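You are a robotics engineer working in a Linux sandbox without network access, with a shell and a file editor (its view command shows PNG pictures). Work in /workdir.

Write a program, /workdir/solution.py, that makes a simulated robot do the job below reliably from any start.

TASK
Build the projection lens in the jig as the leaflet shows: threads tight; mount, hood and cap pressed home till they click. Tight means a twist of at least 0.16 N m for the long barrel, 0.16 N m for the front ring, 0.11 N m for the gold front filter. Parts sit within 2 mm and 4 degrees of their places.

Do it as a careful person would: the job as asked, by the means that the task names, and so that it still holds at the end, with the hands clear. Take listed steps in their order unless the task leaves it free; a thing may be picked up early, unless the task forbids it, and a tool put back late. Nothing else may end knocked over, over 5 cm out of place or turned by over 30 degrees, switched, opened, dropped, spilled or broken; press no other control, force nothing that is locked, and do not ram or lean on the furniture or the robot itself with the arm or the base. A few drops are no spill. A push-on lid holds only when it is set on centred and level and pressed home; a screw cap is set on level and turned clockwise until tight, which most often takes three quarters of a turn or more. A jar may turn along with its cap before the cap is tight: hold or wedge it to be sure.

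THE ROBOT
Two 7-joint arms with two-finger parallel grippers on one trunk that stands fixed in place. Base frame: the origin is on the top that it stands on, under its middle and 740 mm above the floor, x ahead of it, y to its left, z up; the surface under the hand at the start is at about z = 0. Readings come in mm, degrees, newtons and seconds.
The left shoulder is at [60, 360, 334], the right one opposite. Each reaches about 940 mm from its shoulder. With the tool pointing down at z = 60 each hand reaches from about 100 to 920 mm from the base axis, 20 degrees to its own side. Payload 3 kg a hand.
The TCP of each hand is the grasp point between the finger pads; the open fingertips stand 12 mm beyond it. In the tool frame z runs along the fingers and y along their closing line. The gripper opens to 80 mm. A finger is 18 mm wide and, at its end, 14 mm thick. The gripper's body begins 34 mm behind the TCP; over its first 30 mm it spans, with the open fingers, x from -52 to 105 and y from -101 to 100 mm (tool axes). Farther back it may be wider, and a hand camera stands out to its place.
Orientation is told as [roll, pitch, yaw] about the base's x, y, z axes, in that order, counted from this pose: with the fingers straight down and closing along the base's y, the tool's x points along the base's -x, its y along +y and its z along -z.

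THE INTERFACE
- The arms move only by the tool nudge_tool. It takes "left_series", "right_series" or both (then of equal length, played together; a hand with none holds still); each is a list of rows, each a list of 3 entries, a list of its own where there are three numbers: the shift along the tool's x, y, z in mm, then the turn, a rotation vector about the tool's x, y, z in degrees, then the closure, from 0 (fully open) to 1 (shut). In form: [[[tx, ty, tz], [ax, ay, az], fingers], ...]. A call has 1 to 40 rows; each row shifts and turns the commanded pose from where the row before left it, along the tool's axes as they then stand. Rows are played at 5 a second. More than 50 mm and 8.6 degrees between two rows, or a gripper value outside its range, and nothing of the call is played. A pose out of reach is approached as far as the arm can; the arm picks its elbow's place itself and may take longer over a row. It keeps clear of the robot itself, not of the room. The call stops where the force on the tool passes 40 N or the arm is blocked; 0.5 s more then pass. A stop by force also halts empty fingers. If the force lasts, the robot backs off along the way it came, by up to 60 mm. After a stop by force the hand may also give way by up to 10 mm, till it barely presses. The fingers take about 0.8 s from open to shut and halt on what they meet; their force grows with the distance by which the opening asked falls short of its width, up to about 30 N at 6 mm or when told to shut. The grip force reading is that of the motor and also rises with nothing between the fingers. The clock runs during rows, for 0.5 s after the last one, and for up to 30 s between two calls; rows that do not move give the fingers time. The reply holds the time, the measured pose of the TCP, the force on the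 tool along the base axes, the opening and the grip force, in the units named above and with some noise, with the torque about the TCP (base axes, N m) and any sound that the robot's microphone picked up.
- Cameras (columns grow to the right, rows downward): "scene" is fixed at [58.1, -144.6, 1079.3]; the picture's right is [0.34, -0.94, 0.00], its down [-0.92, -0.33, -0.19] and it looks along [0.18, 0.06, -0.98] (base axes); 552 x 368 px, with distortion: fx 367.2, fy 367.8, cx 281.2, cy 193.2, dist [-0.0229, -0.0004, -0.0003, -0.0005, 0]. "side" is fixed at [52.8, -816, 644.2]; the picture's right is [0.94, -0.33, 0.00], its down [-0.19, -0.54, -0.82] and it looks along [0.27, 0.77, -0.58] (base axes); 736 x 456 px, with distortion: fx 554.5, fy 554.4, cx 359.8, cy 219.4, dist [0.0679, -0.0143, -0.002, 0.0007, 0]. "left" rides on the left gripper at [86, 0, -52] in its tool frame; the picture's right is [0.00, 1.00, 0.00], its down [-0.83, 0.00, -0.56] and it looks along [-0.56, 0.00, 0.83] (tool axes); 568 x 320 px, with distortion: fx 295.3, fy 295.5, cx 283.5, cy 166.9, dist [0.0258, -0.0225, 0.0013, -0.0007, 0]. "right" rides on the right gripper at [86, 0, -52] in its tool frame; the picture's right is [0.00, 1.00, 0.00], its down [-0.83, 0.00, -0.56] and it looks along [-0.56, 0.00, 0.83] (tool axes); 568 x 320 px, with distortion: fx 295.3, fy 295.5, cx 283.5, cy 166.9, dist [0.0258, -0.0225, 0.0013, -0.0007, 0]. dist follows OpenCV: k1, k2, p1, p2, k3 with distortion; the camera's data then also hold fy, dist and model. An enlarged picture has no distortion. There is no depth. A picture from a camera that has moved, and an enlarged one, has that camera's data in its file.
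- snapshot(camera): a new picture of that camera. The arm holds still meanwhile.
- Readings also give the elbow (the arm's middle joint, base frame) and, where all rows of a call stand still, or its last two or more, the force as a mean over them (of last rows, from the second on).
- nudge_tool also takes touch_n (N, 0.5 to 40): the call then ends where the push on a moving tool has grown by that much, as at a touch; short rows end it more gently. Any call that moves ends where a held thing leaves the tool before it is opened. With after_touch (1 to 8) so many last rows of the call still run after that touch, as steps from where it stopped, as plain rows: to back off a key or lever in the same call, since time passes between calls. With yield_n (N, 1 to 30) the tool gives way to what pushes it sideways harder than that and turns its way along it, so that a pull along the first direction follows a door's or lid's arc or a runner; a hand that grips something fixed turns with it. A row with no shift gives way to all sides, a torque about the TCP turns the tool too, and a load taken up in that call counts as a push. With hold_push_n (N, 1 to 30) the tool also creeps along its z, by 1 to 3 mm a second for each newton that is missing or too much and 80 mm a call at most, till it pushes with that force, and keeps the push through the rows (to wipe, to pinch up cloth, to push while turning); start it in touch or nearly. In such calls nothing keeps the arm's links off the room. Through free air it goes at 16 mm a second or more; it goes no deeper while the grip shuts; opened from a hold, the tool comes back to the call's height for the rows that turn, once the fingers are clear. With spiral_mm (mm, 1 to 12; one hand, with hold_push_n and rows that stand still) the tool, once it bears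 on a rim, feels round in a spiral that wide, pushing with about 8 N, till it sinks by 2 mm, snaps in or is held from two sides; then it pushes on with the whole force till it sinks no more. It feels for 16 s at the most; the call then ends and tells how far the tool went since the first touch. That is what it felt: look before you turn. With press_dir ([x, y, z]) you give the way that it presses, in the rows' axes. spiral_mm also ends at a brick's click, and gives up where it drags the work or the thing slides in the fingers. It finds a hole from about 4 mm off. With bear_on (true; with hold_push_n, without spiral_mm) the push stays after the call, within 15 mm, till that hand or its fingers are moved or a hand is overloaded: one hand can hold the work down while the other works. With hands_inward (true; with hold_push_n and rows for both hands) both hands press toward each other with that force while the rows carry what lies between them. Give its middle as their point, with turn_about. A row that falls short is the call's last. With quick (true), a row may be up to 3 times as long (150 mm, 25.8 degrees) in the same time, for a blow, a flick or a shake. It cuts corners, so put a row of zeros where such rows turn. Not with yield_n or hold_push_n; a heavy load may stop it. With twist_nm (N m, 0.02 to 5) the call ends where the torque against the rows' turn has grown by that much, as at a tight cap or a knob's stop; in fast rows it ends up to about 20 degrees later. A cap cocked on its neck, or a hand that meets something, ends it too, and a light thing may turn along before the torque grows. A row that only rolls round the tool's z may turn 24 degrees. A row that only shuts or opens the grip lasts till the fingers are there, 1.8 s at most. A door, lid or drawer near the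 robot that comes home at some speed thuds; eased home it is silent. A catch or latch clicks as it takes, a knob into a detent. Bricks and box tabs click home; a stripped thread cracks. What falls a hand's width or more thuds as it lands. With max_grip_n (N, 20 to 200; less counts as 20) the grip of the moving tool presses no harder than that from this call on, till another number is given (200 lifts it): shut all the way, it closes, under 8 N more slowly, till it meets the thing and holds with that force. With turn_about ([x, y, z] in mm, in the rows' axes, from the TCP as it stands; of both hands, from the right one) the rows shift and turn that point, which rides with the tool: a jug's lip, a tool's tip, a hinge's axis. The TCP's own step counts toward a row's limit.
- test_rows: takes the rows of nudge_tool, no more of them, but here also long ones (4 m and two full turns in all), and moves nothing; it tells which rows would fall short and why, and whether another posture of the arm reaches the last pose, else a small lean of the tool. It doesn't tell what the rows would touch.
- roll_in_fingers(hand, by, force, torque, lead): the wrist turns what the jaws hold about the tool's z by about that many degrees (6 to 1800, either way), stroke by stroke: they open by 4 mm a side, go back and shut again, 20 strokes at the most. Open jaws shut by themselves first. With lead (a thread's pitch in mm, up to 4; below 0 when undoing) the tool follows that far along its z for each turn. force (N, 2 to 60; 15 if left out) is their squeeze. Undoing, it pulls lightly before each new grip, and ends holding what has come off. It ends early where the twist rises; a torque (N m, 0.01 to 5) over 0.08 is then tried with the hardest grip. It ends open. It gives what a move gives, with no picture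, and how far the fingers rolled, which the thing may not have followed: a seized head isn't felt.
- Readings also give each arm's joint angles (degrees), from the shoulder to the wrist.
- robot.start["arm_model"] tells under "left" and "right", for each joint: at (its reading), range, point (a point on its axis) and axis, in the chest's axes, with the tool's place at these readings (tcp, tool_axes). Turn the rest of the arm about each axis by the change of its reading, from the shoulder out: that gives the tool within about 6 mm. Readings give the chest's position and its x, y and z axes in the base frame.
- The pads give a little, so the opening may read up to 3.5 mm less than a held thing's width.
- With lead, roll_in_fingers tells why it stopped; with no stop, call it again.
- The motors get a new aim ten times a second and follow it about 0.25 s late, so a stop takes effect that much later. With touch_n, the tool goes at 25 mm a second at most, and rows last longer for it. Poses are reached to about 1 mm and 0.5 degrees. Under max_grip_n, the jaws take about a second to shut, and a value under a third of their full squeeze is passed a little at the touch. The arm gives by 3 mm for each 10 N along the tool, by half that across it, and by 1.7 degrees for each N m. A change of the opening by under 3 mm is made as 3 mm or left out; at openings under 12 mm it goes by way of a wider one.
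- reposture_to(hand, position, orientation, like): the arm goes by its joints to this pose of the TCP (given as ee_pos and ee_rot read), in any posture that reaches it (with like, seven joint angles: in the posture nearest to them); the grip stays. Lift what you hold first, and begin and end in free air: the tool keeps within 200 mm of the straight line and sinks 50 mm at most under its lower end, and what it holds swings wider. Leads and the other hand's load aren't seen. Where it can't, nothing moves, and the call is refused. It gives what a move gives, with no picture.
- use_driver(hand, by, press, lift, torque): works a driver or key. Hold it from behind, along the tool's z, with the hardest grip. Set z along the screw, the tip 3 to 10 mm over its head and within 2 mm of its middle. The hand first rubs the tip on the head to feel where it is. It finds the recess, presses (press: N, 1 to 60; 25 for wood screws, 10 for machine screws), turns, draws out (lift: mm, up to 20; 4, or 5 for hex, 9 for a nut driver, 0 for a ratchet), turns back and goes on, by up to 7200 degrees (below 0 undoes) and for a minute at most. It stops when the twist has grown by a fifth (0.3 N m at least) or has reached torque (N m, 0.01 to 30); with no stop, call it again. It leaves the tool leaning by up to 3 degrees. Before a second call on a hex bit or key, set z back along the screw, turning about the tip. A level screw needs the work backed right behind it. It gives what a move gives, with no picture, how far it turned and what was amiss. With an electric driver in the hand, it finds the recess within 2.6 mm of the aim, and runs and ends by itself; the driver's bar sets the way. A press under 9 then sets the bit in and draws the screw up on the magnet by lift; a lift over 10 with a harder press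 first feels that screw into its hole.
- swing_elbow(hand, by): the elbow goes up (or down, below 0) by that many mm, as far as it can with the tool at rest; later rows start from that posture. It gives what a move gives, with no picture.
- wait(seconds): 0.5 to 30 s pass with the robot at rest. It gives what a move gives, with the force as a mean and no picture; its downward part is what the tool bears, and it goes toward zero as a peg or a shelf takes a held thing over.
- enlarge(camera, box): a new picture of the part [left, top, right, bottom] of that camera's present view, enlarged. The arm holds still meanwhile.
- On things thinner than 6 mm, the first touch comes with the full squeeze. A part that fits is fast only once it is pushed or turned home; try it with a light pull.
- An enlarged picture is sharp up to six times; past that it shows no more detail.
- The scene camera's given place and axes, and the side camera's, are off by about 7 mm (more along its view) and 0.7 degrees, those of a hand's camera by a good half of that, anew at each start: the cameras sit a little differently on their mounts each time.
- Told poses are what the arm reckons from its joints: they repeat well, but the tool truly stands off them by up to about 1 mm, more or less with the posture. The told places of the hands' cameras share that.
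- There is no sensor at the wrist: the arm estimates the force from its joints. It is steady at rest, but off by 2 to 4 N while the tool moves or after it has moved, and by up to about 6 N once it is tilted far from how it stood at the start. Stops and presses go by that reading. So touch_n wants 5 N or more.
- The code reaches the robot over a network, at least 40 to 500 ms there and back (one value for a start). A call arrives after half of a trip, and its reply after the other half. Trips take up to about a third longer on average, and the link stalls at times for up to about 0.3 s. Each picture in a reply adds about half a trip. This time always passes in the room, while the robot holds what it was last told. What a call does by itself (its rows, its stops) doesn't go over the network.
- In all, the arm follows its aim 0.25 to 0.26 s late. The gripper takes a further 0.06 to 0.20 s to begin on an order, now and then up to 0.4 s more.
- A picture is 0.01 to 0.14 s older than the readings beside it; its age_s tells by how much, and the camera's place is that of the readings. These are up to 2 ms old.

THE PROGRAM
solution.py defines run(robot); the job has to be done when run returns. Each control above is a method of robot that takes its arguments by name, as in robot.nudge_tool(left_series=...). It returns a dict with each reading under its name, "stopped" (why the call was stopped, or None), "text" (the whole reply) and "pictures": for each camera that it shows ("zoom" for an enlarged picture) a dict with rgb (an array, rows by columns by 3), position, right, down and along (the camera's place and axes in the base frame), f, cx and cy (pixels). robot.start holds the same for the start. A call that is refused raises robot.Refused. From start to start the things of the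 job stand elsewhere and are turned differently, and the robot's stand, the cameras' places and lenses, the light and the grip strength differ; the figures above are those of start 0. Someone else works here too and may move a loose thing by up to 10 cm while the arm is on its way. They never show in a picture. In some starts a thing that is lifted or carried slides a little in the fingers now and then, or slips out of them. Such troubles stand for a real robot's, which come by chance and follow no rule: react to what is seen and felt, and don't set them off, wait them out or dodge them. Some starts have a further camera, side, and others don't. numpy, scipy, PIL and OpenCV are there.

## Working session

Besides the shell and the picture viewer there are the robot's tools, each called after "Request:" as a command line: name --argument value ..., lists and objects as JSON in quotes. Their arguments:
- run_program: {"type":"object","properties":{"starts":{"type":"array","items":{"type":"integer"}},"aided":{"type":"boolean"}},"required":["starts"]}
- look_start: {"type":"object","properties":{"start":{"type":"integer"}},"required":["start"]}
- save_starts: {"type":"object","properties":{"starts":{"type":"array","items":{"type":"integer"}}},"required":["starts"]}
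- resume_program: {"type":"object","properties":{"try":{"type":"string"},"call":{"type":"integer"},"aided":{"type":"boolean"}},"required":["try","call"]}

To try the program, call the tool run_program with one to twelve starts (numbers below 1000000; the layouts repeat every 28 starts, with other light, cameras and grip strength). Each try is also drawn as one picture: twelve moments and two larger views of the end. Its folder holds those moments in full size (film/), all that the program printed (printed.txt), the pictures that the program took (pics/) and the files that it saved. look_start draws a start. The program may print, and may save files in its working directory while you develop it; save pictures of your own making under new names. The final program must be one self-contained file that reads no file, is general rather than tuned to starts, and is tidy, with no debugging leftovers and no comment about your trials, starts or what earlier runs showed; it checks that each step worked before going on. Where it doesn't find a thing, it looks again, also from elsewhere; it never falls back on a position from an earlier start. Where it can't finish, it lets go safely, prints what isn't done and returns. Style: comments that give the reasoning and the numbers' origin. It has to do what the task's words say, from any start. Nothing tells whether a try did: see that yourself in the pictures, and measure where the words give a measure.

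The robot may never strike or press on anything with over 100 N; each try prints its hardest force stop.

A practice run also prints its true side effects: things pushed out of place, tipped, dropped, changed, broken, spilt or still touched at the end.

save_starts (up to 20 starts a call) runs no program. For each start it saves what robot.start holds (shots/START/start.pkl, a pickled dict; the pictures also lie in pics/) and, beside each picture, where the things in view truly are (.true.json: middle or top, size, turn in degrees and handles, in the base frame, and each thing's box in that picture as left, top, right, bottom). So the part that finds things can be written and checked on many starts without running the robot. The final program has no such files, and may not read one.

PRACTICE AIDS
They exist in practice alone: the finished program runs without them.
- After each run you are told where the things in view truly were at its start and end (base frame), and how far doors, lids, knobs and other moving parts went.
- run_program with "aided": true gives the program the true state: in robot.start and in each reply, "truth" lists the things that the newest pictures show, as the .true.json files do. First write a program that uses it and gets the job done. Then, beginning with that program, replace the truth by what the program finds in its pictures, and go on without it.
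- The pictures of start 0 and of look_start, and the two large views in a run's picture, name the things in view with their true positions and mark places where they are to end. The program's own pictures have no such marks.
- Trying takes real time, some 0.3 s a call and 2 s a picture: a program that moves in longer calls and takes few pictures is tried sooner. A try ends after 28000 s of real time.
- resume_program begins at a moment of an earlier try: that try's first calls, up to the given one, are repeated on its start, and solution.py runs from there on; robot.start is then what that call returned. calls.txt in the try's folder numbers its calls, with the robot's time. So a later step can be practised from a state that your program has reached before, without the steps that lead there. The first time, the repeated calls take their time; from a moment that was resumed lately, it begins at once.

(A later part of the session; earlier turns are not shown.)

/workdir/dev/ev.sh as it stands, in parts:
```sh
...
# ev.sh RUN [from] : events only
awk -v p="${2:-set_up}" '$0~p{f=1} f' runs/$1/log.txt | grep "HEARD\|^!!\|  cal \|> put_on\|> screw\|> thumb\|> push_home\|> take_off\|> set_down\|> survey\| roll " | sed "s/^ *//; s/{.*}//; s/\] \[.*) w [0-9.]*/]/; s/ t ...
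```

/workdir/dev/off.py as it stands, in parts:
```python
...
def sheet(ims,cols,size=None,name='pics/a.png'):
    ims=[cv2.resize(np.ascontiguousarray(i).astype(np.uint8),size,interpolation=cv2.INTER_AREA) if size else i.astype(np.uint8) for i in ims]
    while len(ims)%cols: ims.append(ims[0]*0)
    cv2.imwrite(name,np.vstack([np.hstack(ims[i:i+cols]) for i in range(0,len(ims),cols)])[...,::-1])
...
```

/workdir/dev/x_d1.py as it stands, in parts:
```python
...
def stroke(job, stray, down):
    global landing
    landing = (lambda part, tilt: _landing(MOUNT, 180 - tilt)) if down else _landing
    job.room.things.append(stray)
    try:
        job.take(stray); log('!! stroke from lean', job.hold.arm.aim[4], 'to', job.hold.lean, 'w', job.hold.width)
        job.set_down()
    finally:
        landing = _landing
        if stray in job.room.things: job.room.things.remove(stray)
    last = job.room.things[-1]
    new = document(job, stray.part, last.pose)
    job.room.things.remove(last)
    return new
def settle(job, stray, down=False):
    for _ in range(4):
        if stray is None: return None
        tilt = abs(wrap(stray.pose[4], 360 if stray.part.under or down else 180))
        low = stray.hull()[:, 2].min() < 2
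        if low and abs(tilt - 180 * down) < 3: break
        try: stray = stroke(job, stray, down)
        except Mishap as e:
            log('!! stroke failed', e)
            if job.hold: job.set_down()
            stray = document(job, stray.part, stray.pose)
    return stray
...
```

Request:
run_program --starts '[201,202,203,204,205,206,207,208,209,210,211,212]' --aided true

```text
start 201: the program ran to its end; ended at 1290 s after 747 calls; force stops 1, the hardest at 40 N; side effects: none; picture: runs/055_start201/film.png
truly, at the start (base frame, mm): gold lens cell middle [229.0, -87.0, 8.0], turned -90.0 degrees; spacer ring middle [562.0, 160.0, 7.0], turned 148.0 degrees; red lens cell middle [430.0, 59.0, 8.0], turned 163.0 degrees; aperture stop middle [375.0, -4.0, 7.0], turned 90.0 degrees; green lens cell middle [523.0, 35.0, 8.0], turned 75.0 degrees; spacer ring middle [349.0, 310.0, 7.0], turned -61.0 degrees; blue lens cell middle [191.0, -150.0, 8.0], turned -160.0 degrees; aperture ring middle [520.0, -321.0, 8.0], turned 0.0 degrees; orange trim ring middle [269.0, -203.0, 6.0], turned -150.0 degrees; ribbed focus ring middle [503.0, -149.0, 22.0], turned -88.0 degrees; square lens mount middle [314.0, 176.0, 10.0], turned -9.0 degrees; long barrel middle [550.0, -536.0, 25.0], turned -131.0 degrees; front ring middle [451.0, -503.0, 10.0], turned -92.0 degrees; gold front filter middle [285.0, -371.0, 7.0], turned -166.0 degrees; lens hood middle [432.0, -339.0, 14.0], turned 39.0 degrees; white lens cap middle [328.0, -467.0, 8.0], turned -133.0 degrees
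truly, at the end (base frame, mm): gold lens cell middle [390.0, -120.0, 34.0], turned -104.0 degrees; spacer ring middle [390.0, -120.0, 45.0], turned -150.0 degrees; red lens cell middle [390.0, -120.0, 56.0], turned 120.0 degrees; aperture stop middle [390.0, -120.0, 66.0], turned 44.0 degrees; green lens cell middle [390.0, -120.0, 77.0], turned -62.0 degrees; spacer ring middle [390.0, -120.0, 88.0], turned -133.0 degrees; blue lens cell middle [390.0, -120.0, 99.0], turned -169.0 degrees; aperture ring middle [528.0, -134.0, 8.0], turned -164.0 degrees; orange trim ring middle [412.0, -271.0, 6.0], turned 154.0 degrees; ribbed focus ring middle [220.0, -137.0, 22.0], turned 107.0 degrees; square lens mount middle [390.0, -120.0, 20.0], turned -89.0 degrees; long barrel middle [390.0, -120.0, 65.0], turned 134.0 degrees; front ring middle [388.0, 3.0, 10.0], turned 41.0 degrees; gold front filter middle [285.0, -371.0, 7.0], turned -166.0 degrees; lens hood middle [432.0, -339.0, 14.0], turned 39.0 degrees; white lens cap middle [328.0, -467.0, 8.0], turned -133.0 degrees
Not done: square mount, gold cell, spacer ring, red cell, aperture stop, green cell, spacer ring, blue cell, long barrel, aperture ring, orange trim ring, focus ring, front ring, gold front filter, lens hood, white cap.
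calls 691 time 1290.4 MB 332

start 202: the program ran to its end; ended at 1119 s after 706 calls; force stops 0; side effects: none; picture: runs/055_start202/film.png
truly, at the start (base frame, mm): gold lens cell middle [244.0, 8.0, 8.0], turned 155.0 degrees; spacer ring middle [103.0, 158.0, 7.0], turned 28.0 degrees; red lens cell middle [436.0, 188.0, 8.0], turned 126.0 degrees; aperture stop middle [465.0, 43.0, 7.0], turned 97.0 degrees; green lens cell middle [506.0, 120.0, 8.0], turned 15.0 degrees; spacer ring middle [499.0, -80.0, 7.0], turned -110.0 degrees; blue lens cell middle [396.0, 85.0, 8.0], turned -2.0 degrees; aperture ring middle [489.0, -233.0, 8.0], turned -24.0 degrees; orange trim ring middle [466.0, -455.0, 6.0], turned 12.0 degrees; ribbed focus ring middle [183.0, -244.0, 22.0], turned 20.0 degrees; square lens mount middle [259.0, -99.0, 10.0], turned -20.0 degrees; long barrel middle [458.0, -359.0, 25.0], turned -153.0 degrees; front ring middle [319.0, -248.0, 10.0], turned -82.0 degrees; gold front filter middle [329.0, -331.0, 7.0], turned -124.0 degrees; lens hood middle [496.0, -538.0, 14.0], turned -4.0 degrees; white lens cap middle [349.0, -476.0, 8.0], turned 153.0 degrees
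truly, at the end (base frame, mm): gold lens cell middle [390.0, -121.0, 34.0], turned 93.0 degrees; spacer ring middle [390.0, -120.0, 89.0], turned -61.0 degrees; red lens cell middle [390.0, -120.0, 56.0], turned 57.0 degrees; aperture stop middle [390.0, -120.0, 67.0], turned 42.0 degrees; green lens cell middle [390.0, -120.0, 78.0], turned -37.0 degrees; spacer ring middle [389.0, -120.0, 45.0], turned -57.0 degrees; blue lens cell middle [374.0, 10.0, 8.0], turned -138.0 degrees; aperture ring middle [493.0, 15.0, 8.0], turned -110.0 degrees; orange trim ring middle [422.0, 85.0, 6.0], turned 136.0 degrees; ribbed focus ring middle [260.0, -99.0, 22.0], turned 111.0 degrees; square lens mount middle [390.0, -120.0, 20.0], turned -90.0 degrees; long barrel middle [458.0, -359.0, 25.0], turned -153.0 degrees; front ring middle [319.0, -248.0, 10.0], turned -82.0 degrees; gold front filter middle [329.0, -331.0, 7.0], turned -124.0 degrees; lens hood middle [500.0, -541.0, 14.0], turned -169.0 degrees; white lens cap middle [349.0, -476.0, 8.0], turned 153.0 degrees
Not done: square mount, gold cell, spacer ring, red cell, aperture stop, green cell, spacer ring, blue cell, long barrel, aperture ring, orange trim ring, focus ring, front ring, gold front filter, lens hood, white cap.
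calls 646 time 1118.6 MB 332

start 203: the program ran to its end; ended at 1032 s after 1091 calls; force stops 0; side effects: none; picture: runs/055_start203/film.png
truly, at the start (base frame, mm): gold lens cell middle [329.0, 108.0, 8.0], turned -12.0 degrees; spacer ring middle [420.0, 259.0, 7.0], turned -13.0 degrees; red lens cell middle [514.0, -118.0, 8.0], turned 130.0 degrees; aperture stop middle [422.0, 109.0, 7.0], turned 73.0 degrees; green lens cell middle [463.0, 367.0, 8.0], turned -39.0 degrees; spacer ring middle [150.0, -31.0, 7.0], turned -48.0 degrees; blue lens cell middle [508.0, 162.0, 8.0], turned 10.0 degrees; aperture ring middle [229.0, -22.0, 8.0], turned 94.0 degrees; orange trim ring middle [369.0, -236.0, 6.0], turned -96.0 degrees; ribbed focus ring middle [285.0, -229.0, 22.0], turned -67.0 degrees; square lens mount middle [218.0, 239.0, 10.0], turned 115.0 degrees; long barrel middle [553.0, -420.0, 25.0], turned 92.0 degrees; front ring middle [372.0, -147.0, 10.0], turned -101.0 degrees; gold front filter middle [404.0, -428.0, 7.0], turned 141.0 degrees; lens hood middle [518.0, 76.0, 14.0], turned -131.0 degrees; white lens cap middle [509.0, -283.0, 8.0], turned 10.0 degrees
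truly, at the end (base frame, mm): 
Not done: square mount, gold cell, spacer ring, red cell, aperture stop, green cell, spacer ring, blue cell, long barrel, aperture ring, orange trim ring, focus ring, front ring, gold front filter, lens hood, white cap.
calls 1043 time 1031.5 MB 332

start 204: the program ran to its end; ended at 1140 s after 1437 calls; force stops 0; side effects: none; picture: runs/055_start204/film.png
truly, at the start (base frame, mm): gold lens cell middle [479.0, 273.0, 8.0], turned -109.0 degrees; spacer ring middle [358.0, 236.0, 7.0], turned 90.0 degrees; red lens cell middle [312.0, 173.0, 8.0], turned 112.0 degrees; aperture stop middle [259.0, 277.0, 7.0], turned 126.0 degrees; green lens cell middle [21.0, 188.0, 8.0], turned 18.0 degrees; spacer ring middle [117.0, 40.0, 7.0], turned 0.0 degrees; blue lens cell middle [452.0, 112.0, 8.0], turned 129.0 degrees; aperture ring middle [223.0, -298.0, 8.0], turned -112.0 degrees; orange trim ring middle [450.0, -61.0, 6.0], turned 74.0 degrees; ribbed focus ring middle [295.0, -158.0, 22.0], turned 179.0 degrees; square lens mount middle [364.0, 404.0, 10.0], turned 138.0 degrees; long barrel middle [397.0, -360.0, 25.0], turned 103.0 degrees; front ring middle [79.0, -131.0, 10.0], turned 105.0 degrees; gold front filter middle [465.0, -246.0, 7.0], turned -106.0 degrees; lens hood middle [215.0, 50.0, 14.0], turned 83.0 degrees; white lens cap middle [536.0, -369.0, 8.0], turned -62.0 degrees
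truly, at the end (base frame, mm): 
Not done: square mount, gold cell, spacer ring, red cell, aperture stop, green cell, spacer ring, blue cell, long barrel, aperture ring, orange trim ring, focus ring, front ring, gold front filter, lens hood, white cap.
calls 1369 time 1140.4 MB 335

start 205: the program ran to its end; ended at 856 s after 545 calls; force stops 1, the hardest at 42 N; side effects: none; picture: runs/055_start205/film.png
truly, at the start (base frame, mm): gold lens cell middle [280.0, 263.0, 8.0], turned 6.0 degrees; spacer ring middle [456.0, 31.0, 7.0], turned 175.0 degrees; red lens cell middle [136.0, 131.0, 8.0], turned 116.0 degrees; aperture stop middle [208.0, 273.0, 7.0], turned -127.0 degrees; green lens cell middle [334.0, 401.0, 8.0], turned 19.0 degrees; spacer ring middle [372.0, 207.0, 7.0], turned 159.0 degrees; blue lens cell middle [450.0, -93.0, 8.0], turned -75.0 degrees; aperture ring middle [216.0, -300.0, 8.0], turned -58.0 degrees; orange trim ring middle [309.0, -161.0, 6.0], turned -107.0 degrees; ribbed focus ring middle [344.0, -246.0, 22.0], turned -73.0 degrees; square lens mount middle [217.0, 170.0, 10.0], turned -179.0 degrees; long barrel middle [443.0, -240.0, 25.0], turned 64.0 degrees; front ring middle [614.0, -361.0, 10.0], turned 54.0 degrees; gold front filter middle [87.0, -71.0, 7.0], turned -113.0 degrees; lens hood middle [186.0, 20.0, 14.0], turned -138.0 degrees; white lens cap middle [422.0, -449.0, 8.0], turned -66.0 degrees
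truly, at the end (base frame, mm): 
Not done: square mount, gold cell, spacer ring, red cell, aperture stop, green cell, spacer ring, blue cell, long barrel, aperture ring, orange trim ring, focus ring, front ring, gold front filter, lens hood, white cap.
calls 517 time 855.8 MB 332

start 206: the program ran to its end; ended at 253 s after 220 calls; force stops 0; side effects: none; picture: runs/055_start206/film.png
truly, at the start (base frame, mm): gold lens cell middle [260.0, 214.0, 8.0], turned -98.0 degrees; spacer ring middle [318.0, 62.0, 7.0], turned 73.0 degrees; red lens cell middle [505.0, -54.0, 8.0], turned -178.0 degrees; aperture stop middle [392.0, -10.0, 7.0], turned 26.0 degrees; green lens cell middle [216.0, 50.0, 8.0], turned 20.0 degrees; spacer ring middle [459.0, 22.0, 7.0], turned -21.0 degrees; blue lens cell middle [576.0, 160.0, 8.0], turned -96.0 degrees; aperture ring middle [184.0, -350.0, 8.0], turned -9.0 degrees; orange trim ring middle [496.0, -162.0, 6.0], turned 65.0 degrees; ribbed focus ring middle [192.0, -223.0, 22.0], turned 161.0 degrees; square lens mount middle [241.0, -57.0, 10.0], turned -25.0 degrees; long barrel middle [411.0, -505.0, 25.0], turned -79.0 degrees; front ring middle [428.0, -402.0, 10.0], turned -100.0 degrees; gold front filter middle [309.0, -419.0, 7.0], turned 74.0 degrees; lens hood middle [592.0, -398.0, 14.0], turned -149.0 degrees; white lens cap middle [397.0, -251.0, 8.0], turned -93.0 degrees
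truly, at the end (base frame, mm): gold lens cell middle [260.0, 214.0, 8.0], turned -98.0 degrees; spacer ring middle [318.0, 62.0, 7.0], turned 73.0 degrees; red lens cell middle [505.0, -54.0, 8.0], turned -178.0 degrees; aperture stop middle [392.0, -10.0, 7.0], turned 26.0 degrees; green lens cell middle [216.0, 50.0, 8.0], turned 20.0 degrees; spacer ring middle [459.0, 22.0, 7.0], turned -21.0 degrees; blue lens cell middle [576.0, 160.0, 8.0], turned -96.0 degrees; aperture ring middle [184.0, -350.0, 8.0], turned -9.0 degrees; orange trim ring middle [496.0, -162.0, 6.0], turned 65.0 degrees; ribbed focus ring middle [192.0, -223.0, 22.0], turned 161.0 degrees; square lens mount middle [241.0, -57.0, 10.0], turned -25.0 degrees; long barrel middle [411.0, -505.0, 25.0], turned -79.0 degrees; front ring middle [428.0, -402.0, 10.0], turned -100.0 degrees; gold front filter middle [309.0, -419.0, 7.0], turned 74.0 degrees; lens hood middle [592.0, -398.0, 14.0], turned -149.0 degrees; white lens cap middle [346.0, -280.0, 8.0], turned -95.0 degrees
Stopped: the right arm was stopped: out of reach.
Stopped: the right arm was stopped: out of reach.
Not done: square mount, gold cell, spacer ring, red cell, aperture stop, green cell, spacer ring, blue cell, long barrel, aperture ring, orange trim ring, focus ring, front ring, gold front filter, lens hood, white cap.
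calls 212 time 252.7 MB 332

start 207: the program ran to its end; ended at 275 s after 344 calls; force stops 0; side effects: none; picture: runs/055_start207/film.png
truly, at the start (base frame, mm): gold lens cell middle [470.0, 61.0, 8.0], turned 167.0 degrees; spacer ring middle [354.0, 143.0, 7.0], turned 98.0 degrees; red lens cell middle [268.0, 183.0, 8.0], turned -22.0 degrees; aperture stop middle [274.0, 113.0, 7.0], turned -69.0 degrees; green lens cell middle [78.0, 180.0, 8.0], turned -150.0 degrees; spacer ring middle [177.0, 3.0, 7.0], turned -84.0 degrees; blue lens cell middle [305.0, 379.0, 8.0], turned -49.0 degrees; aperture ring middle [350.0, -164.0, 8.0], turned 54.0 degrees; orange trim ring middle [452.0, -43.0, 6.0], turned 23.0 degrees; ribbed focus ring middle [153.0, -209.0, 22.0], turned -27.0 degrees; square lens mount middle [357.0, 292.0, 10.0], turned -78.0 degrees; long barrel middle [456.0, -373.0, 25.0], turned -95.0 degrees; front ring middle [214.0, -93.0, 10.0], turned -39.0 degrees; gold front filter middle [298.0, -286.0, 7.0], turned -143.0 degrees; lens hood middle [445.0, -225.0, 14.0], turned 79.0 degrees; white lens cap middle [367.0, -427.0, 8.0], turned 90.0 degrees
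truly, at the end (base frame, mm): gold lens cell middle [470.0, 61.0, 8.0], turned 167.0 degrees; spacer ring middle [354.0, 143.0, 7.0], turned 98.0 degrees; red lens cell middle [268.0, 183.0, 8.0], turned -22.0 degrees; aperture stop middle [274.0, 113.0, 7.0], turned -69.0 degrees; green lens cell middle [78.0, 180.0, 8.0], turned -150.0 degrees; spacer ring middle [177.0, 3.0, 7.0], turned -84.0 degrees; blue lens cell middle [418.0, 403.0, 8.0], turned 4.0 degrees; aperture ring middle [350.0, -164.0, 8.0], turned 54.0 degrees; orange trim ring middle [452.0, -43.0, 6.0], turned 23.0 degrees; ribbed focus ring middle [153.0, -209.0, 22.0], turned -27.0 degrees; square lens mount middle [357.0, 292.0, 10.0], turned -78.0 degrees; long barrel middle [456.0, -373.0, 25.0], turned -95.0 degrees; front ring middle [214.0, -93.0, 10.0], turned -39.0 degrees; gold front filter middle [298.0, -286.0, 7.0], turned -143.0 degrees; lens hood middle [445.0, -225.0, 14.0], turned 79.0 degrees; white lens cap middle [367.0, -427.0, 8.0], turned 90.0 degrees
Stopped: the left arm was stopped: out of reach.
Stopped: the left arm was stopped: out of reach.
Not done: square mount, gold cell, spacer ring, red cell, aperture stop, green cell, spacer ring, blue cell, long barrel, aperture ring, orange trim ring, focus ring, front ring, gold front filter, lens hood, white cap.
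calls 328 time 274.9 MB 332

start 208: the program ran to its end; ended at 1439 s after 966 calls; force stops 0; side effects: none; picture: runs/055_start208/film.png
truly, at the start (base frame, mm): gold lens cell middle [339.0, 283.0, 8.0], turned -87.0 degrees; spacer ring middle [493.0, -56.0, 7.0], turned -14.0 degrees; red lens cell middle [448.0, 175.0, 8.0], turned 56.0 degrees; aperture stop middle [82.0, 73.0, 7.0], turned -180.0 degrees; green lens cell middle [376.0, 158.0, 8.0], turned 163.0 degrees; spacer ring middle [389.0, 36.0, 7.0], turned -78.0 degrees; blue lens cell middle [298.0, -7.0, 8.0], turned 177.0 degrees; aperture ring middle [484.0, -274.0, 8.0], turned -106.0 degrees; orange trim ring middle [254.0, -106.0, 6.0], turned -159.0 degrees; ribbed focus ring middle [575.0, -390.0, 22.0], turned 99.0 degrees; square lens mount middle [473.0, 51.0, 10.0], turned 102.0 degrees; long barrel middle [514.0, -563.0, 25.0], turned -12.0 degrees; front ring middle [313.0, -361.0, 10.0], turned 40.0 degrees; gold front filter middle [211.0, -195.0, 7.0], turned -4.0 degrees; lens hood middle [478.0, -151.0, 14.0], turned -49.0 degrees; white lens cap middle [364.0, -270.0, 8.0], turned 91.0 degrees
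truly, at the end (base frame, mm): 
Not done: square mount, gold cell, spacer ring, red cell, aperture stop, green cell, spacer ring, blue cell, long barrel, aperture ring, orange trim ring, focus ring, front ring, gold front filter, lens hood, white cap.
calls 902 time 1439.0 MB 332

start 209: the program ran to its end; ended at 1363 s after 766 calls; force stops 0; side effects: none; picture: runs/055_start209/film.png
truly, at the start (base frame, mm): gold lens cell middle [437.0, 50.0, 8.0], turned 171.0 degrees; spacer ring middle [306.0, 127.0, 7.0], turned 48.0 degrees; red lens cell middle [377.0, 224.0, 8.0], turned -3.0 degrees; aperture stop middle [283.0, 4.0, 7.0], turned -37.0 degrees; green lens cell middle [219.0, 79.0, 8.0], turned -88.0 degrees; spacer ring middle [485.0, 202.0, 7.0], turned 70.0 degrees; blue lens cell middle [162.0, 211.0, 8.0], turned -81.0 degrees; aperture ring middle [429.0, -395.0, 8.0], turned 99.0 degrees; orange trim ring middle [209.0, -334.0, 6.0], turned 40.0 degrees; ribbed focus ring middle [361.0, -518.0, 22.0], turned -11.0 degrees; square lens mount middle [446.0, -95.0, 10.0], turned 177.0 degrees; long barrel middle [350.0, -290.0, 25.0], turned 70.0 degrees; front ring middle [172.0, -44.0, 10.0], turned 70.0 degrees; gold front filter middle [237.0, -439.0, 7.0], turned -31.0 degrees; lens hood middle [208.0, -233.0, 14.0], turned 166.0 degrees; white lens cap middle [574.0, -445.0, 8.0], turned 86.0 degrees
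truly, at the end (base frame, mm): 
Not done: square mount, gold cell, spacer ring, red cell, aperture stop, green cell, spacer ring, blue cell, long barrel, aperture ring, orange trim ring, focus ring, front ring, gold front filter, lens hood, white cap.
calls 694 time 1362.6 MB 332

start 210: the program ran to its end; ended at 1396 s after 893 calls; force stops 0; side effects: none; picture: runs/055_start210/film.png
truly, at the start (base frame, mm): gold lens cell middle [199.0, 191.0, 8.0], turned -150.0 degrees; spacer ring middle [444.0, 272.0, 7.0], turned 17.0 degrees; red lens cell middle [259.0, 61.0, 8.0], turned -77.0 degrees; aperture stop middle [229.0, 256.0, 7.0], turned 80.0 degrees; green lens cell middle [564.0, 244.0, 8.0], turned 32.0 degrees; spacer ring middle [431.0, 109.0, 7.0], turned -157.0 degrees; blue lens cell middle [361.0, 156.0, 8.0], turned 84.0 degrees; aperture ring middle [198.0, -278.0, 8.0], turned 35.0 degrees; orange trim ring middle [434.0, -194.0, 6.0], turned 61.0 degrees; ribbed focus ring middle [398.0, -382.0, 22.0], turned -78.0 degrees; square lens mount middle [230.0, -121.0, 10.0], turned 111.0 degrees; long barrel middle [304.0, -324.0, 25.0], turned 124.0 degrees; front ring middle [567.0, -301.0, 10.0], turned -154.0 degrees; gold front filter middle [346.0, -243.0, 7.0], turned -74.0 degrees; lens hood middle [508.0, 104.0, 14.0], turned 5.0 degrees; white lens cap middle [333.0, -154.0, 8.0], turned -132.0 degrees
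truly, at the end (base frame, mm): gold lens cell middle [390.0, -20.0, 34.0], turned 145.0 degrees; spacer ring middle [389.0, -20.0, 89.0], turned -170.0 degrees; red lens cell middle [390.0, -20.0, 56.0], turned -122.0 degrees; aperture stop middle [390.0, -20.0, 67.0], turned -142.0 degrees; green lens cell middle [389.0, -20.0, 78.0], turned -63.0 degrees; spacer ring middle [391.0, -20.0, 45.0], turned -138.0 degrees; blue lens cell middle [292.0, 113.0, 8.0], turned -12.0 degrees; aperture ring middle [544.0, -33.0, 8.0], turned -173.0 degrees; orange trim ring middle [372.0, 119.0, 6.0], turned 2.0 degrees; ribbed focus ring middle [469.0, 189.0, 22.0], turned 172.0 degrees; square lens mount middle [390.0, -20.0, 20.0], turned 90.0 degrees; long barrel middle [304.0, -324.0, 25.0], turned 124.0 degrees; front ring middle [569.0, -308.0, 10.0], turned -156.0 degrees; gold front filter middle [346.0, -243.0, 7.0], turned -74.0 degrees; lens hood middle [508.0, 104.0, 14.0], turned 5.0 degrees; white lens cap middle [333.0, -154.0, 8.0], turned -132.0 degrees
Not done: square mount, gold cell, spacer ring, red cell, aperture stop, green cell, spacer ring, blue cell, long barrel, aperture ring, orange trim ring, focus ring, front ring, gold front filter, lens hood, white cap.
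calls 821 time 1396.3 MB 332

start 211: the program ran to its end; ended at 258 s after 263 calls; force stops 0; side effects: none; picture: runs/055_start211/film.png
truly, at the start (base frame, mm): gold lens cell middle [406.0, 78.0, 8.0], turned 73.0 degrees; spacer ring middle [190.0, 167.0, 7.0], turned 144.0 degrees; red lens cell middle [102.0, 226.0, 8.0], turned -63.0 degrees; aperture stop middle [301.0, 180.0, 7.0], turned 34.0 degrees; green lens cell middle [441.0, 181.0, 8.0], turned -100.0 degrees; spacer ring middle [277.0, 362.0, 7.0], turned 33.0 degrees; blue lens cell middle [263.0, -127.0, 8.0], turned -76.0 degrees; aperture ring middle [363.0, -157.0, 8.0], turned 157.0 degrees; orange trim ring middle [435.0, -23.0, 6.0], turned -25.0 degrees; ribbed focus ring middle [532.0, -277.0, 22.0], turned 5.0 degrees; square lens mount middle [202.0, 19.0, 10.0], turned 89.0 degrees; long barrel middle [454.0, -380.0, 25.0], turned 163.0 degrees; front ring middle [472.0, -188.0, 10.0], turned 102.0 degrees; gold front filter middle [338.0, -289.0, 7.0], turned 119.0 degrees; lens hood middle [217.0, -336.0, 14.0], turned 113.0 degrees; white lens cap middle [341.0, -430.0, 8.0], turned -87.0 degrees
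truly, at the end (base frame, mm): gold lens cell middle [406.0, 78.0, 8.0], turned 73.0 degrees; spacer ring middle [190.0, 167.0, 7.0], turned 144.0 degrees; red lens cell middle [102.0, 226.0, 8.0], turned -63.0 degrees; aperture stop middle [301.0, 180.0, 7.0], turned 34.0 degrees; green lens cell middle [441.0, 181.0, 8.0], turned -100.0 degrees; spacer ring middle [277.0, 362.0, 7.0], turned 33.0 degrees; blue lens cell middle [263.0, -127.0, 8.0], turned -76.0 degrees; aperture ring middle [363.0, -157.0, 8.0], turned 157.0 degrees; orange trim ring middle [435.0, -23.0, 6.0], turned -25.0 degrees; ribbed focus ring middle [532.0, -277.0, 22.0], turned 5.0 degrees; square lens mount middle [390.0, -491.0, 10.0], turned -152.0 degrees; long barrel middle [454.0, -380.0, 25.0], turned 163.0 degrees; front ring middle [472.0, -188.0, 10.0], turned 102.0 degrees; gold front filter middle [338.0, -289.0, 7.0], turned 119.0 degrees; lens hood middle [217.0, -336.0, 14.0], turned 113.0 degrees; white lens cap middle [341.0, -430.0, 8.0], turned -87.0 degrees
Stopped: the right arm was stopped: out of reach.
Stopped: the right arm was stopped: out of reach.
Not done: square mount, gold cell, spacer ring, red cell, aperture stop, green cell, spacer ring, blue cell, long barrel, aperture ring, orange trim ring, focus ring, front ring, gold front filter, lens hood, white cap.
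calls 251 time 257.4 MB 332

start 212: the program ran to its end; ended at 316 s after 314 calls; force stops 0; side effects: none; picture: runs/055_start212/film.png
truly, at the start (base frame, mm): gold lens cell middle [514.0, 334.0, 8.0], turned -87.0 degrees; spacer ring middle [118.0, 224.0, 7.0], turned -131.0 degrees; red lens cell middle [442.0, 415.0, 8.0], turned -37.0 degrees; aperture stop middle [393.0, -45.0, 7.0], turned -129.0 degrees; green lens cell middle [254.0, 504.0, 8.0], turned -53.0 degrees; spacer ring middle [275.0, -58.0, 7.0], turned 120.0 degrees; blue lens cell middle [441.0, 232.0, 8.0], turned -142.0 degrees; aperture ring middle [499.0, 83.0, 8.0], turned -25.0 degrees; orange trim ring middle [363.0, -133.0, 6.0], turned 111.0 degrees; ribbed focus ring middle [151.0, 36.0, 22.0], turned -144.0 degrees; square lens mount middle [320.0, 265.0, 10.0], turned -3.0 degrees; long barrel middle [480.0, -335.0, 25.0], turned 69.0 degrees; front ring middle [514.0, -216.0, 10.0], turned 142.0 degrees; gold front filter middle [348.0, -334.0, 7.0], turned 82.0 degrees; lens hood middle [499.0, -29.0, 14.0], turned -161.0 degrees; white lens cap middle [269.0, -207.0, 8.0], turned 135.0 degrees
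truly, at the end (base frame, mm): gold lens cell middle [514.0, 334.0, 8.0], turned -87.0 degrees; spacer ring middle [118.0, 224.0, 7.0], turned -131.0 degrees; red lens cell middle [442.0, 415.0, 8.0], turned -37.0 degrees; aperture stop middle [393.0, -45.0, 7.0], turned -129.0 degrees; green lens cell middle [254.0, 504.0, 8.0], turned -53.0 degrees; spacer ring middle [275.0, -58.0, 7.0], turned 120.0 degrees; blue lens cell middle [441.0, 232.0, 8.0], turned -142.0 degrees; aperture ring middle [499.0, 83.0, 8.0], turned -25.0 degrees; orange trim ring middle [363.0, -133.0, 6.0], turned 111.0 degrees; ribbed focus ring middle [151.0, 36.0, 22.0], turned -144.0 degrees; square lens mount middle [320.0, 265.0, 10.0], turned -3.0 degrees; long barrel middle [480.0, -335.0, 25.0], turned 69.0 degrees; front ring middle [514.0, -216.0, 10.0], turned 142.0 degrees; gold front filter middle [416.0, -402.0, 7.0], turned -54.0 degrees; lens hood middle [499.0, -29.0, 14.0], turned -161.0 degrees; white lens cap middle [269.0, -207.0, 8.0], turned 135.0 degrees
Stopped: the right arm was stopped: out of reach.
Stopped: the right arm was stopped: out of reach.
Not done: square mount, gold cell, spacer ring, red cell, aperture stop, green cell, spacer ring, blue cell, long barrel, aperture ring, orange trim ring, focus ring, front ring, gold front filter, lens hood, white cap.
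calls 298 time 315.9 MB 332
```

```bash
cd /workdir; cp -r dev old/dev_055; for s in 201 202 203 204 205 206 207 208 209 210 211 212; do echo "== $s"; grep "^!!" runs/055_start$s/log.txt | grep -v "^!! short\|^!! take \|^!! put_on\|^!! approach\|^!! set_down" | sed 's/^!! //; s/CASE [a-z ]* \[[^]]*\] tilt/t/; s/ off jig \[[^]]*\] seeded \[[^]]*\]//; s/ views /v/; s/stroke from lean /S/; s/ to / > /; s/ w [0-9.]*//; s/RESULT [a-z ]* upright.*/OK/; s/\.00//; s/\(DROP [a-z ]*\).*/\1/; s/stroke failed //' | cut -c1-60 | tr '\n' '|' | sed 's/|FLIP/\nFLIP/g; s/|DROP/\nDROP/g' | cut -c1-330; echo; done
```

```text
== 201
k 9
FLIP spacer ring|CASE spacer ring (562, 160.00, 7.00) tilt 0 0.79v4|S-24.07 > 52|CASE spacer ring (542, 169.00, 7.00) tilt 0 0.80v4|S-24.03 > 52|CASE spacer ring (542, 168.00, 7.00) tilt 0 0.83v4|S-23.97 > 52|CASE spacer ring (544, 171.00, 7.00) tilt 0 0.81v4|S-24 > 52|CASE spacer ring (544, 167.00, 7.00) tilt 0 0.82v4|OK
FLIP front ring|CASE front ring (451, -503.00, 10.00) tilt 0 0.78v4|S-24 > 52|CASE front ring (451, -503.00, 10.00) tilt 0 0.12v4|the hand did not get down > the front ring|CASE front ring (407, -560.00, 10.00) tilt 180 0.78v4|S-23.97 > 52|CASE front ring (396, -572.00, 28.00) tilt 90 0.75v4|S-11.97 > 52|CASE front ring (400, -5
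DROP aperture ring |CASE aperture ring (528, -134.00, 8.00) tilt 0 0.88v4|OK
DROP orange trim ring |CASE orange trim ring (412, -271.00, 6.00) tilt 0 0.86v4|OK
DROP focus ring |CASE focus ring (220, -137.00, 22.00) tilt 0 0.81v4|OK
DROP front ring |CASE front ring (388, 3.00, 10.00) tilt 0 0.76v4|OK|

== 202
k 7
FLIP green cell|CASE green cell (506, 120.00, 8.00) tilt 0 0.78v4|the green cell is no longer in the hand|CASE green cell (505, 118.00, 8.00) tilt 0 0.77v4|S-24.07 > 52|CASE green cell (510, 142.00, 8.00) tilt 0 0.78v4|S-24.03 > 52|CASE green cell (510, 143.00, 8.00) tilt 0 0.77v4|S-23.97 > 52|CASE green cell (518, 140.00, 8.00)
FLIP lens hood|CASE lens hood (496, -538.00, 14.00) tilt 0 0.81v4|S-33.03 > 52|CASE lens hood (498, -544.00, 30.00) tilt 90 0.75v4|S-23.93 > 52|CASE lens hood (500, -541.00, 14.00) tilt 180 0.81v4|OK
DROP blue cell |CASE blue cell (370, -37.00, 11.00) tilt 10 0.79v4|S45.03 > 32|CASE blue cell (374, 10.00, 8.00) tilt 0 0.75v4|OK
DROP aperture ring |CASE aperture ring (477, -100.00, 27.00) tilt 90 0.72v4|S34.97 > -30|CASE aperture ring (493, 15.00, 8.00) tilt 0 0.89v4|OK
DROP orange trim ring |CASE orange trim ring (453, -112.00, 13.00) tilt 17 0.85v4|S-23.97 > -8|CASE orange trim ring (422, 85.00, 6.00) tilt 0 0.86v4|OK
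DROP focus ring |CASE focus ring (260, -99.00, 22.00) tilt 0 0.83v4|OK|

== 203
k 7
FLIP white cap|CASE white cap (509, -283.00, 8.00) tilt 0 0.72v4|S52 > -32|CASE white cap (530, -283.00, 8.00) tilt 0 0.72v4|S-23.97 > 52|CASE white cap (546, -309.00, 8.00) tilt 0 0.72v4|S52 > -32|CASE white cap (546, -335.00, 8.00) tilt 0 0.69v4|S25.03 > 24|CASE white cap (499, -310.00, 8.00) tilt 0 0.71v4|OK
FLIP focus ring|CASE focus ring (285, -229.00, 22.00) tilt 0 0.84v4|S-33.03 > 52|CASE focus ring (370, -516.00, 28.00) tilt 90 0.80v4|S-23.93 > 52|CASE focus ring (380, -514.00, 22.00) tilt 180 0.83v4|OK
DROP blue cell |no truth blue cell
DROP aperture ring |no truth aperture ring
DROP orange trim ring |no truth orange trim ring
DROP focus ring |no truth focus ring|

== 204
k 3
FLIP white cap|CASE white cap (536, -369.00, 8.00) tilt 0 0.72v4|S-23.97 > 52|CASE white cap (543, -363.00, 8.00) tilt 0 0.72v4|S51.97 > -32|CASE white cap (543, -335.00, 8.00) tilt 0 0.72v4|S-24.03 > 52|CASE white cap (551, -310.00, 8.00) tilt 0 0.71v4|S-24 > 52|CASE white cap (550, -288.00, 8.00) tilt 0 0.72v4|OK
FLIP red cell|CASE red cell (312, 173.00, 8.00) tilt 0 0.83v4|S-24 > 52|CASE red cell (436, 341.00, 8.00) tilt 0 0.83v4|S52.03 > -28|CASE red cell (426, 355.00, 8.00) tilt 0 0.83v4|S-24.03 > 52|CASE red cell (429, 346.00, 8.00) tilt 0 0.83v4|S-23.87 > 52|CASE red cell (432, 346.00, 8.00) tilt 0 0.84v4|OK
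DROP red cell |CASE red cell (286, -35.00, 14.00) tilt 161 0.83v4|S0 > 6|CASE red cell (400, -142.00, 8.00) tilt 180 0.81v4|S-23.97 > 52|CASE red cell (522, -389.00, 8.00) tilt 0 0.83v4|OK
DROP aperture stop |CASE aperture stop (310, -104.00, 7.00) tilt 0 0.76v4|OK|drop failed neither hand can get at the green cell
DROP spacer ring |CASE spacer ring (464, 37.00, 7.00) tilt 180 0.78v4|S25.03 > 24|CASE spacer ring (464, 37.00, 7.00) tilt 180 0.07v4|the jaws closed > 0.0 mm, which is not the spacer ring|no truth spacer ring|

== 205
k 7
FLIP square mount|CASE square mount (217, 170.00, 10.00) tilt 0 0.76v4|S-23.80 > 52|CASE square mount (312, 162.00, 10.00) tilt 0 0.77v4|S51.97 > -30|CASE square mount (295, 158.00, 10.00) tilt 180 0.91v4|S-24.03 > 52|CASE square mount (310, 89.00, 10.00) tilt 180 0.91v4|S51.97 > -30|the right arm was stopped: out of reach|CASE 
FLIP spacer ring|no truth spacer ring|

== 206
k 0
FLIP white cap|CASE white cap (397, -251.00, 8.00) tilt 0 0.72v4|the jaws closed > 0.0 mm, which is not the white cap|withdraw the right arm was stopped: out of reach|

== 207
k 0
FLIP blue cell|CASE blue cell (305, 379.00, 8.00) tilt 0 0.74v3|S-24.03 > 52|CASE blue cell (380, 407.00, 8.00) tilt 0 0.76v4|S52 > -28|the left arm was stopped: out of reach|withdraw the left arm was stopped: out of reach|

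== 208
k 10
FLIP aperture ring|CASE aperture ring (484, -274.00, 8.00) tilt 0 0.87v4|S-24.03 > 52|CASE aperture ring (424, -366.00, 27.00) tilt 90 0.69v4|S-23.97 > 52|CASE aperture ring (423, -365.00, 8.00) tilt 0 0.88v4|S-24.03 > 52|CASE aperture ring (422, -369.00, 27.00) tilt 90 0.71v4|S-24 > 52|CASE aperture ring (423, -389.00, 8.00) ti
FLIP aperture stop|CASE aperture stop (82, 73.00, 7.00) tilt 0 0.79v3|S-24.03 > 52|CASE aperture stop (406, 256.00, 7.00) tilt 0 0.78v4|S-23.97 > 52|CASE aperture stop (408, 255.00, 7.00) tilt 0 0.78v4|S-24 > 52|CASE aperture stop (410, 253.00, 7.00) tilt 0 0.77v4|S-24.03 > 52|CASE aperture stop (405, 258.00, 7.00) tilt 0 0.79v4
DROP orange trim ring |CASE orange trim ring (298, -96.00, 6.00) tilt 180 0.86v4|OK
DROP focus ring |CASE focus ring (444, 22.00, 22.00) tilt 180 0.84v4|OK
DROP front ring |no truth front ring
DROP gold front filter |CASE gold front filter (522, -70.00, 21.00) tilt 47 0.83v4|the gold front filter is no longer in the hand|CASE gold front filter (522, -70.00, 21.00) tilt 47 0.40v4|the hand did not get down > the gold front filter|no truth gold front filter|

== 209
k 5
FLIP white cap|CASE white cap (574, -445.00, 8.00) tilt 0 0.74v3|S-24.03 > 52|CASE white cap (584, -410.00, 8.00) tilt 0 0.76v1|S-23.97 > 52|CASE white cap (573, -412.00, 8.00) tilt 0 0.73v4|S-23.97 > 52|CASE white cap (573, -410.00, 8.00) tilt 0 0.75v3|S-23.90 > 52|CASE white cap (584, -413.00, 8.00) tilt 0 0.76v1|OK
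FLIP spacer ring|CASE spacer ring (485, 202.00, 7.00) tilt 0 0.81v4|S-24 > 52|CASE spacer ring (456, 203.00, 7.00) tilt 0 0.81v4|S51.87 > -28|CASE spacer ring (480, 189.00, 7.00) tilt 0 0.81v4|S-23.97 > 52|CASE spacer ring (468, 169.00, 7.00) tilt 0 0.82v4|S-23.97 > 52|CASE spacer ring (460, 145.00, 7.00) tilt 0 0.81v4|OK
DROP green cell |CASE green cell (287, -254.00, 8.00) tilt 0 0.78v4|OK
DROP spacer ring |CASE spacer ring (361, -68.00, 17.00) tilt 1 0.77v4|S-24.03 > -24|CASE spacer ring (349, 8.00, 7.00) tilt 0 0.82v4|OK
DROP blue cell |CASE blue cell (197, -147.00, 8.00) tilt 180 0.73v4|S-23.95 > 52|CASE blue cell (346, 109.00, 8.00) tilt 0 0.77v4|OK
DROP aperture ring |CASE aperture ring (291, -191.00, 14.00) tilt 167 0.86v4|S0.10 > 12|CASE aperture ring (291, -191.00, 14.00) tilt 167 0.22v4|the jaws closed > 0.0 mm, which is not the aperture ring|no truth aperture ring|

== 210
k 7
FLIP aperture stop|CASE aperture stop (229, 256.00, 7.00) tilt 0 0.79v3|S52.10 > -28|CASE aperture stop (417, 339.00, 7.00) tilt 0 0.80v4|S-23.93 > 52|CASE aperture stop (383, 331.00, 7.00) tilt 0 0.80v4|S-23.93 > 52|CASE aperture stop (382, 332.00, 7.00) tilt 0 0.80v4|S-24.03 > 52|CASE aperture stop (383, 331.00, 7.00) tilt 0 0
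FLIP spacer ring|CASE spacer ring (444, 272.00, 7.00) tilt 0 0.82v4|S-24.07 > 52|CASE spacer ring (477, 283.00, 7.00) tilt 0 0.82v4|S-24.03 > 52|CASE spacer ring (470, 275.00, 7.00) tilt 0 0.82v4|S-24.10 > 52|CASE spacer ring (475, 286.00, 7.00) tilt 0 0.82v4|S-24.07 > 52|CASE spacer ring (472, 273.00, 7.00) tilt 0 0.83v4|OK
DROP blue cell |CASE blue cell (286, 15.00, 8.00) tilt 180 0.74v4|S52.03 > -28|the blue cell is no longer in the hand|CASE blue cell (285, 16.00, 8.00) tilt 180 0.74v4|S52 > -28|CASE blue cell (292, 113.00, 8.00) tilt 0 0.77v4|OK
DROP aperture ring |CASE aperture ring (544, -33.00, 8.00) tilt 0 0.88v4|OK
DROP orange trim ring |CASE orange trim ring (341, 31.00, 13.00) tilt 17 0.84v4|S44.90 > 18|CASE orange trim ring (372, 119.00, 6.00) tilt 0 0.87v4|OK
DROP focus ring |CASE focus ring (548, -251.00, 28.00) tilt 90 0.75v4|S51.97 > -38|CASE focus ring (469, 189.00, 22.00) tilt 0 0.82v4|OK|

== 211
k 9
FLIP square mount|CASE square mount (202, 19.00, 10.00) tilt 0 0.79v4|S51.97 > -32|the right arm was stopped: out of reach|withdraw the right arm was stopped: out of reach|

== 212
k 0
FLIP gold front filter|CASE gold front filter (348, -334.00, 7.00) tilt 0 0.84v4|S51.97 > -30|CASE gold front filter (424, -279.00, 7.00) tilt 0 0.84v4|S52 > -30|the right arm was stopped: out of reach|withdraw the right arm was stopped: out of reach|
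```

```bash
cd /workdir; for s in 206 207 211 212; do echo "== $s"; grep -B7 -m1 "was stopped: out of reach" runs/055_start$s/log.txt | sed "s/^ *//; s/ T (.*) w/ w/; s/, / /g" | cut -c1-150; done; grep -c "test:" runs/055_start*/log.txt | tr '\n' ' ' | sed 's/runs.055_start//g; s/.log.txt//g'; grep -A14 -m1 "DROP blue" runs/055_start203/log.txt | cut -c1-150
```

```text
== 206
test: right hand would fall short: row 1 2 3 4 (row 1: joint 5 6 at its end (1 is at the shoulder); short by 77.
test: right hand would fall short: row 1 2 3 4 5 (row 1: joint 5 6 at its end (1 is at the shoulder); short by 
test: right hand would fall short: row 1 2 3 4 (row 1: joint 5 6 at its end (1 is at the shoulder); short by 141
test: right hand would fall short: row 1 2 3 4 5 (row 1: joint 5 6 at its end (1 is at the shoulder); short by 
test: right hand would fall short: row 1 2 3 4 (row 1: joint 5 6 at its end (1 is at the shoulder); short by 208
test: right hand would fall short: row 1 2 3 4 5 (row 1: joint 5 6 at its end (1 is at the shoulder); short by 
#212 t253 r nudg 13  [346.6 -284.8 156.6] [-0.1 -0.5 29.9] F [-1.3 0.8 -1.2] w 79.80    SHORT
!! withdraw the right arm was stopped: out of reach
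== 207
test: left hand would fall short: row 2 3 (row 2: joint 5 6 at its end (1 is at the shoulder); short by 253.0 mm a
test: left hand would fall short: row 2 3 (row 2: joint 5 6 at its end (1 is at the shoulder); short by 253.0 mm a
test: left hand would fall short: row 1 2 3 (row 1: joint 5 6 at its end (1 is at the shoulder); short by 33.0 mm
test: left hand would fall short: row 1 2 3 (row 1: joint 5 6 at its end (1 is at the shoulder); short by 94.0 mm
test: left hand would fall short: row 1 2 3 (row 1: joint 5 6 at its end (1 is at the shoulder); short by 164.0 m
test: left hand would fall short: row 1 2 3 (row 1: joint 5 6 at its end (1 is at the shoulder); short by 232.0 m
#285 t263 l nudg 11  [412.6 402.3 126.4] [0.4 -0.4 -8.3] F [0.5 -0.2 -3.1] w 80.00    SHORT
!! stroke failed the left arm was stopped: out of reach
== 211
test: right hand would fall short: row 2 3 (row 2: joint 5 6 at its end (1 is at the shoulder); short by 251.0 mm 
test: right hand would fall short: row 2 3 (row 2: joint 5 6 at its end (1 is at the shoulder); short by 250.0 mm 
test: right hand would fall short: row 1 2 3 (row 1: joint 5 6 at its end (1 is at the shoulder); short by 34.0 m
test: right hand would fall short: row 1 2 3 (row 1: joint 5 6 at its end (1 is at the shoulder); short by 95.0 m
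test: right hand would fall short: row 1 2 3 (row 1: joint 5 6 at its end (1 is at the shoulder); short by 164.0 
test: right hand would fall short: row 1 2 3 (row 1: joint 5 6 at its end (1 is at the shoulder); short by 233.0 
#208 t236 r nudg 11  [388.7 -488.6 128.6] [0.0 -0.4 -6.3] F [0.9 -0.2 0.2] w 80.00    SHORT
!! stroke failed the right arm was stopped: out of reach
== 212
test: right hand would fall short: row 2 3 (row 2: joint 5 6 at its end (1 is at the shoulder); short by 255.0 mm 
test: right hand would fall short: row 2 3 (row 2: joint 5 6 at its end (1 is at the shoulder); short by 255.0 mm 
test: right hand would fall short: row 1 2 3 (row 1: joint 5 6 at its end (1 is at the shoulder); short by 33.0 m
test: right hand would fall short: row 1 2 3 (row 1: joint 5 6 at its end (1 is at the shoulder); short by 93.0 m
test: right hand would fall short: row 1 2 3 (row 1: joint 5 6 at its end (1 is at the shoulder); short by 166.0 
test: right hand would fall short: row 1 2 3 (row 1: joint 5 6 at its end (1 is at the shoulder); short by 236.0 
#255 t294 r nudg 11  [414.9 -396.9 124.4] [-0.1 -0.1 9.0] F [0.6 -0.9 -1.3] w 79.60    SHORT
!! stroke failed the right arm was stopped: out of reach
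201:0 202:0 203:309 204:692 205:1 206:46 207:114 208:149 209:8 210:66 211:67 212:90 !! DROP blue cell [323.9, -39.7, 129.2, 0.0, 20.0]
     #952 t879 l nudg 23  [499.8, 480.3, 350.3] [0.0, 0.0, 0.0] F [0.5, -1.2, -1.1] T (0.37, 0.11, -0.31) w 79.80    
     #954 t883 r nudg 19  [389.0, -20.2, 192.5] [0.0, 0.0, -28.8] F [2.0, 0.5, 0.4] T (-0.21, 0.13, -0.18) w 80.10    
     #957 t887 r nudg 16  [390.5, -20.1, 191.2] [0.3, 0.0, 60.5] F [0.9, 0.8, -1.1] T (-0.19, 0.06, -0.06) w 80.10    
     #960 t891 r nudg 17  [390.3, -20.1, 191.7] [0.0, 0.0, 150.8] F [1.6, -0.6, -1.0] T (0.05, 0.32, -0.01) w 80.10    
     #963 t895 r nudg 15  [390.6, -20.2, 191.2] [-0.1, 0.0, -129.2] F [-0.1, -0.3, 1.0] T (-0.07, -0.21, 0.00) w 80.10    
     #966 t904 r nudg 39  [500.1, -480.3, 349.3] [0.0, 0.0, 0.2] F [1.2, 0.9, 0.3] T (-0.08, 0.12, -0.13) w 80.10    
!! no truth blue cell
> take <aperture ring [228.1, -21.0, 0.0, 0.0]>
> approach <aperture ring [228.1, -21.0, 0.0, 0.0]>
     #968 t910 r nudg 22  [227.7, -21.2, 55.9] [-0.1, 0.0, 105.0] F [0.5, 0.9, 0.0] T (-0.21, -0.09, 0.04) w 69.00    
  < approach (R, [228.1, -21.0, 15.0, 105.0, 0.0])
     fit aperture ring [228.1, -21.7, -0.1, 0.0] 0.88 misfit 0.24
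     #970 t911 r nudg 2  [228.3, -21.9, 44.3] [0.0, 0.0, 104.9] F [1.5, 0.5, -0.6] T (-0.14, 0.15, 0.04) w 69.00    
     #971 t914 r nudg 12 {'touch_n': 10.0} [228.5, -21.3, 15.6] [-0.1, 0.0, 104.9] F [0.4, 0.4, 0.3] T (0.01, 0.09, 0.06) w 69.00    
```

```bash
cd /workdir; python3 - <<'E'
exec(open('dev/off.py').read())
ims=[cv2.imread(sorted(glob.glob(f'runs/055_start{s}/film/*'))[-1])[...,::-1] for s in (203,205,206,211)]
sheet(ims,2,(500,320))
E
```

```text
(no output)
```

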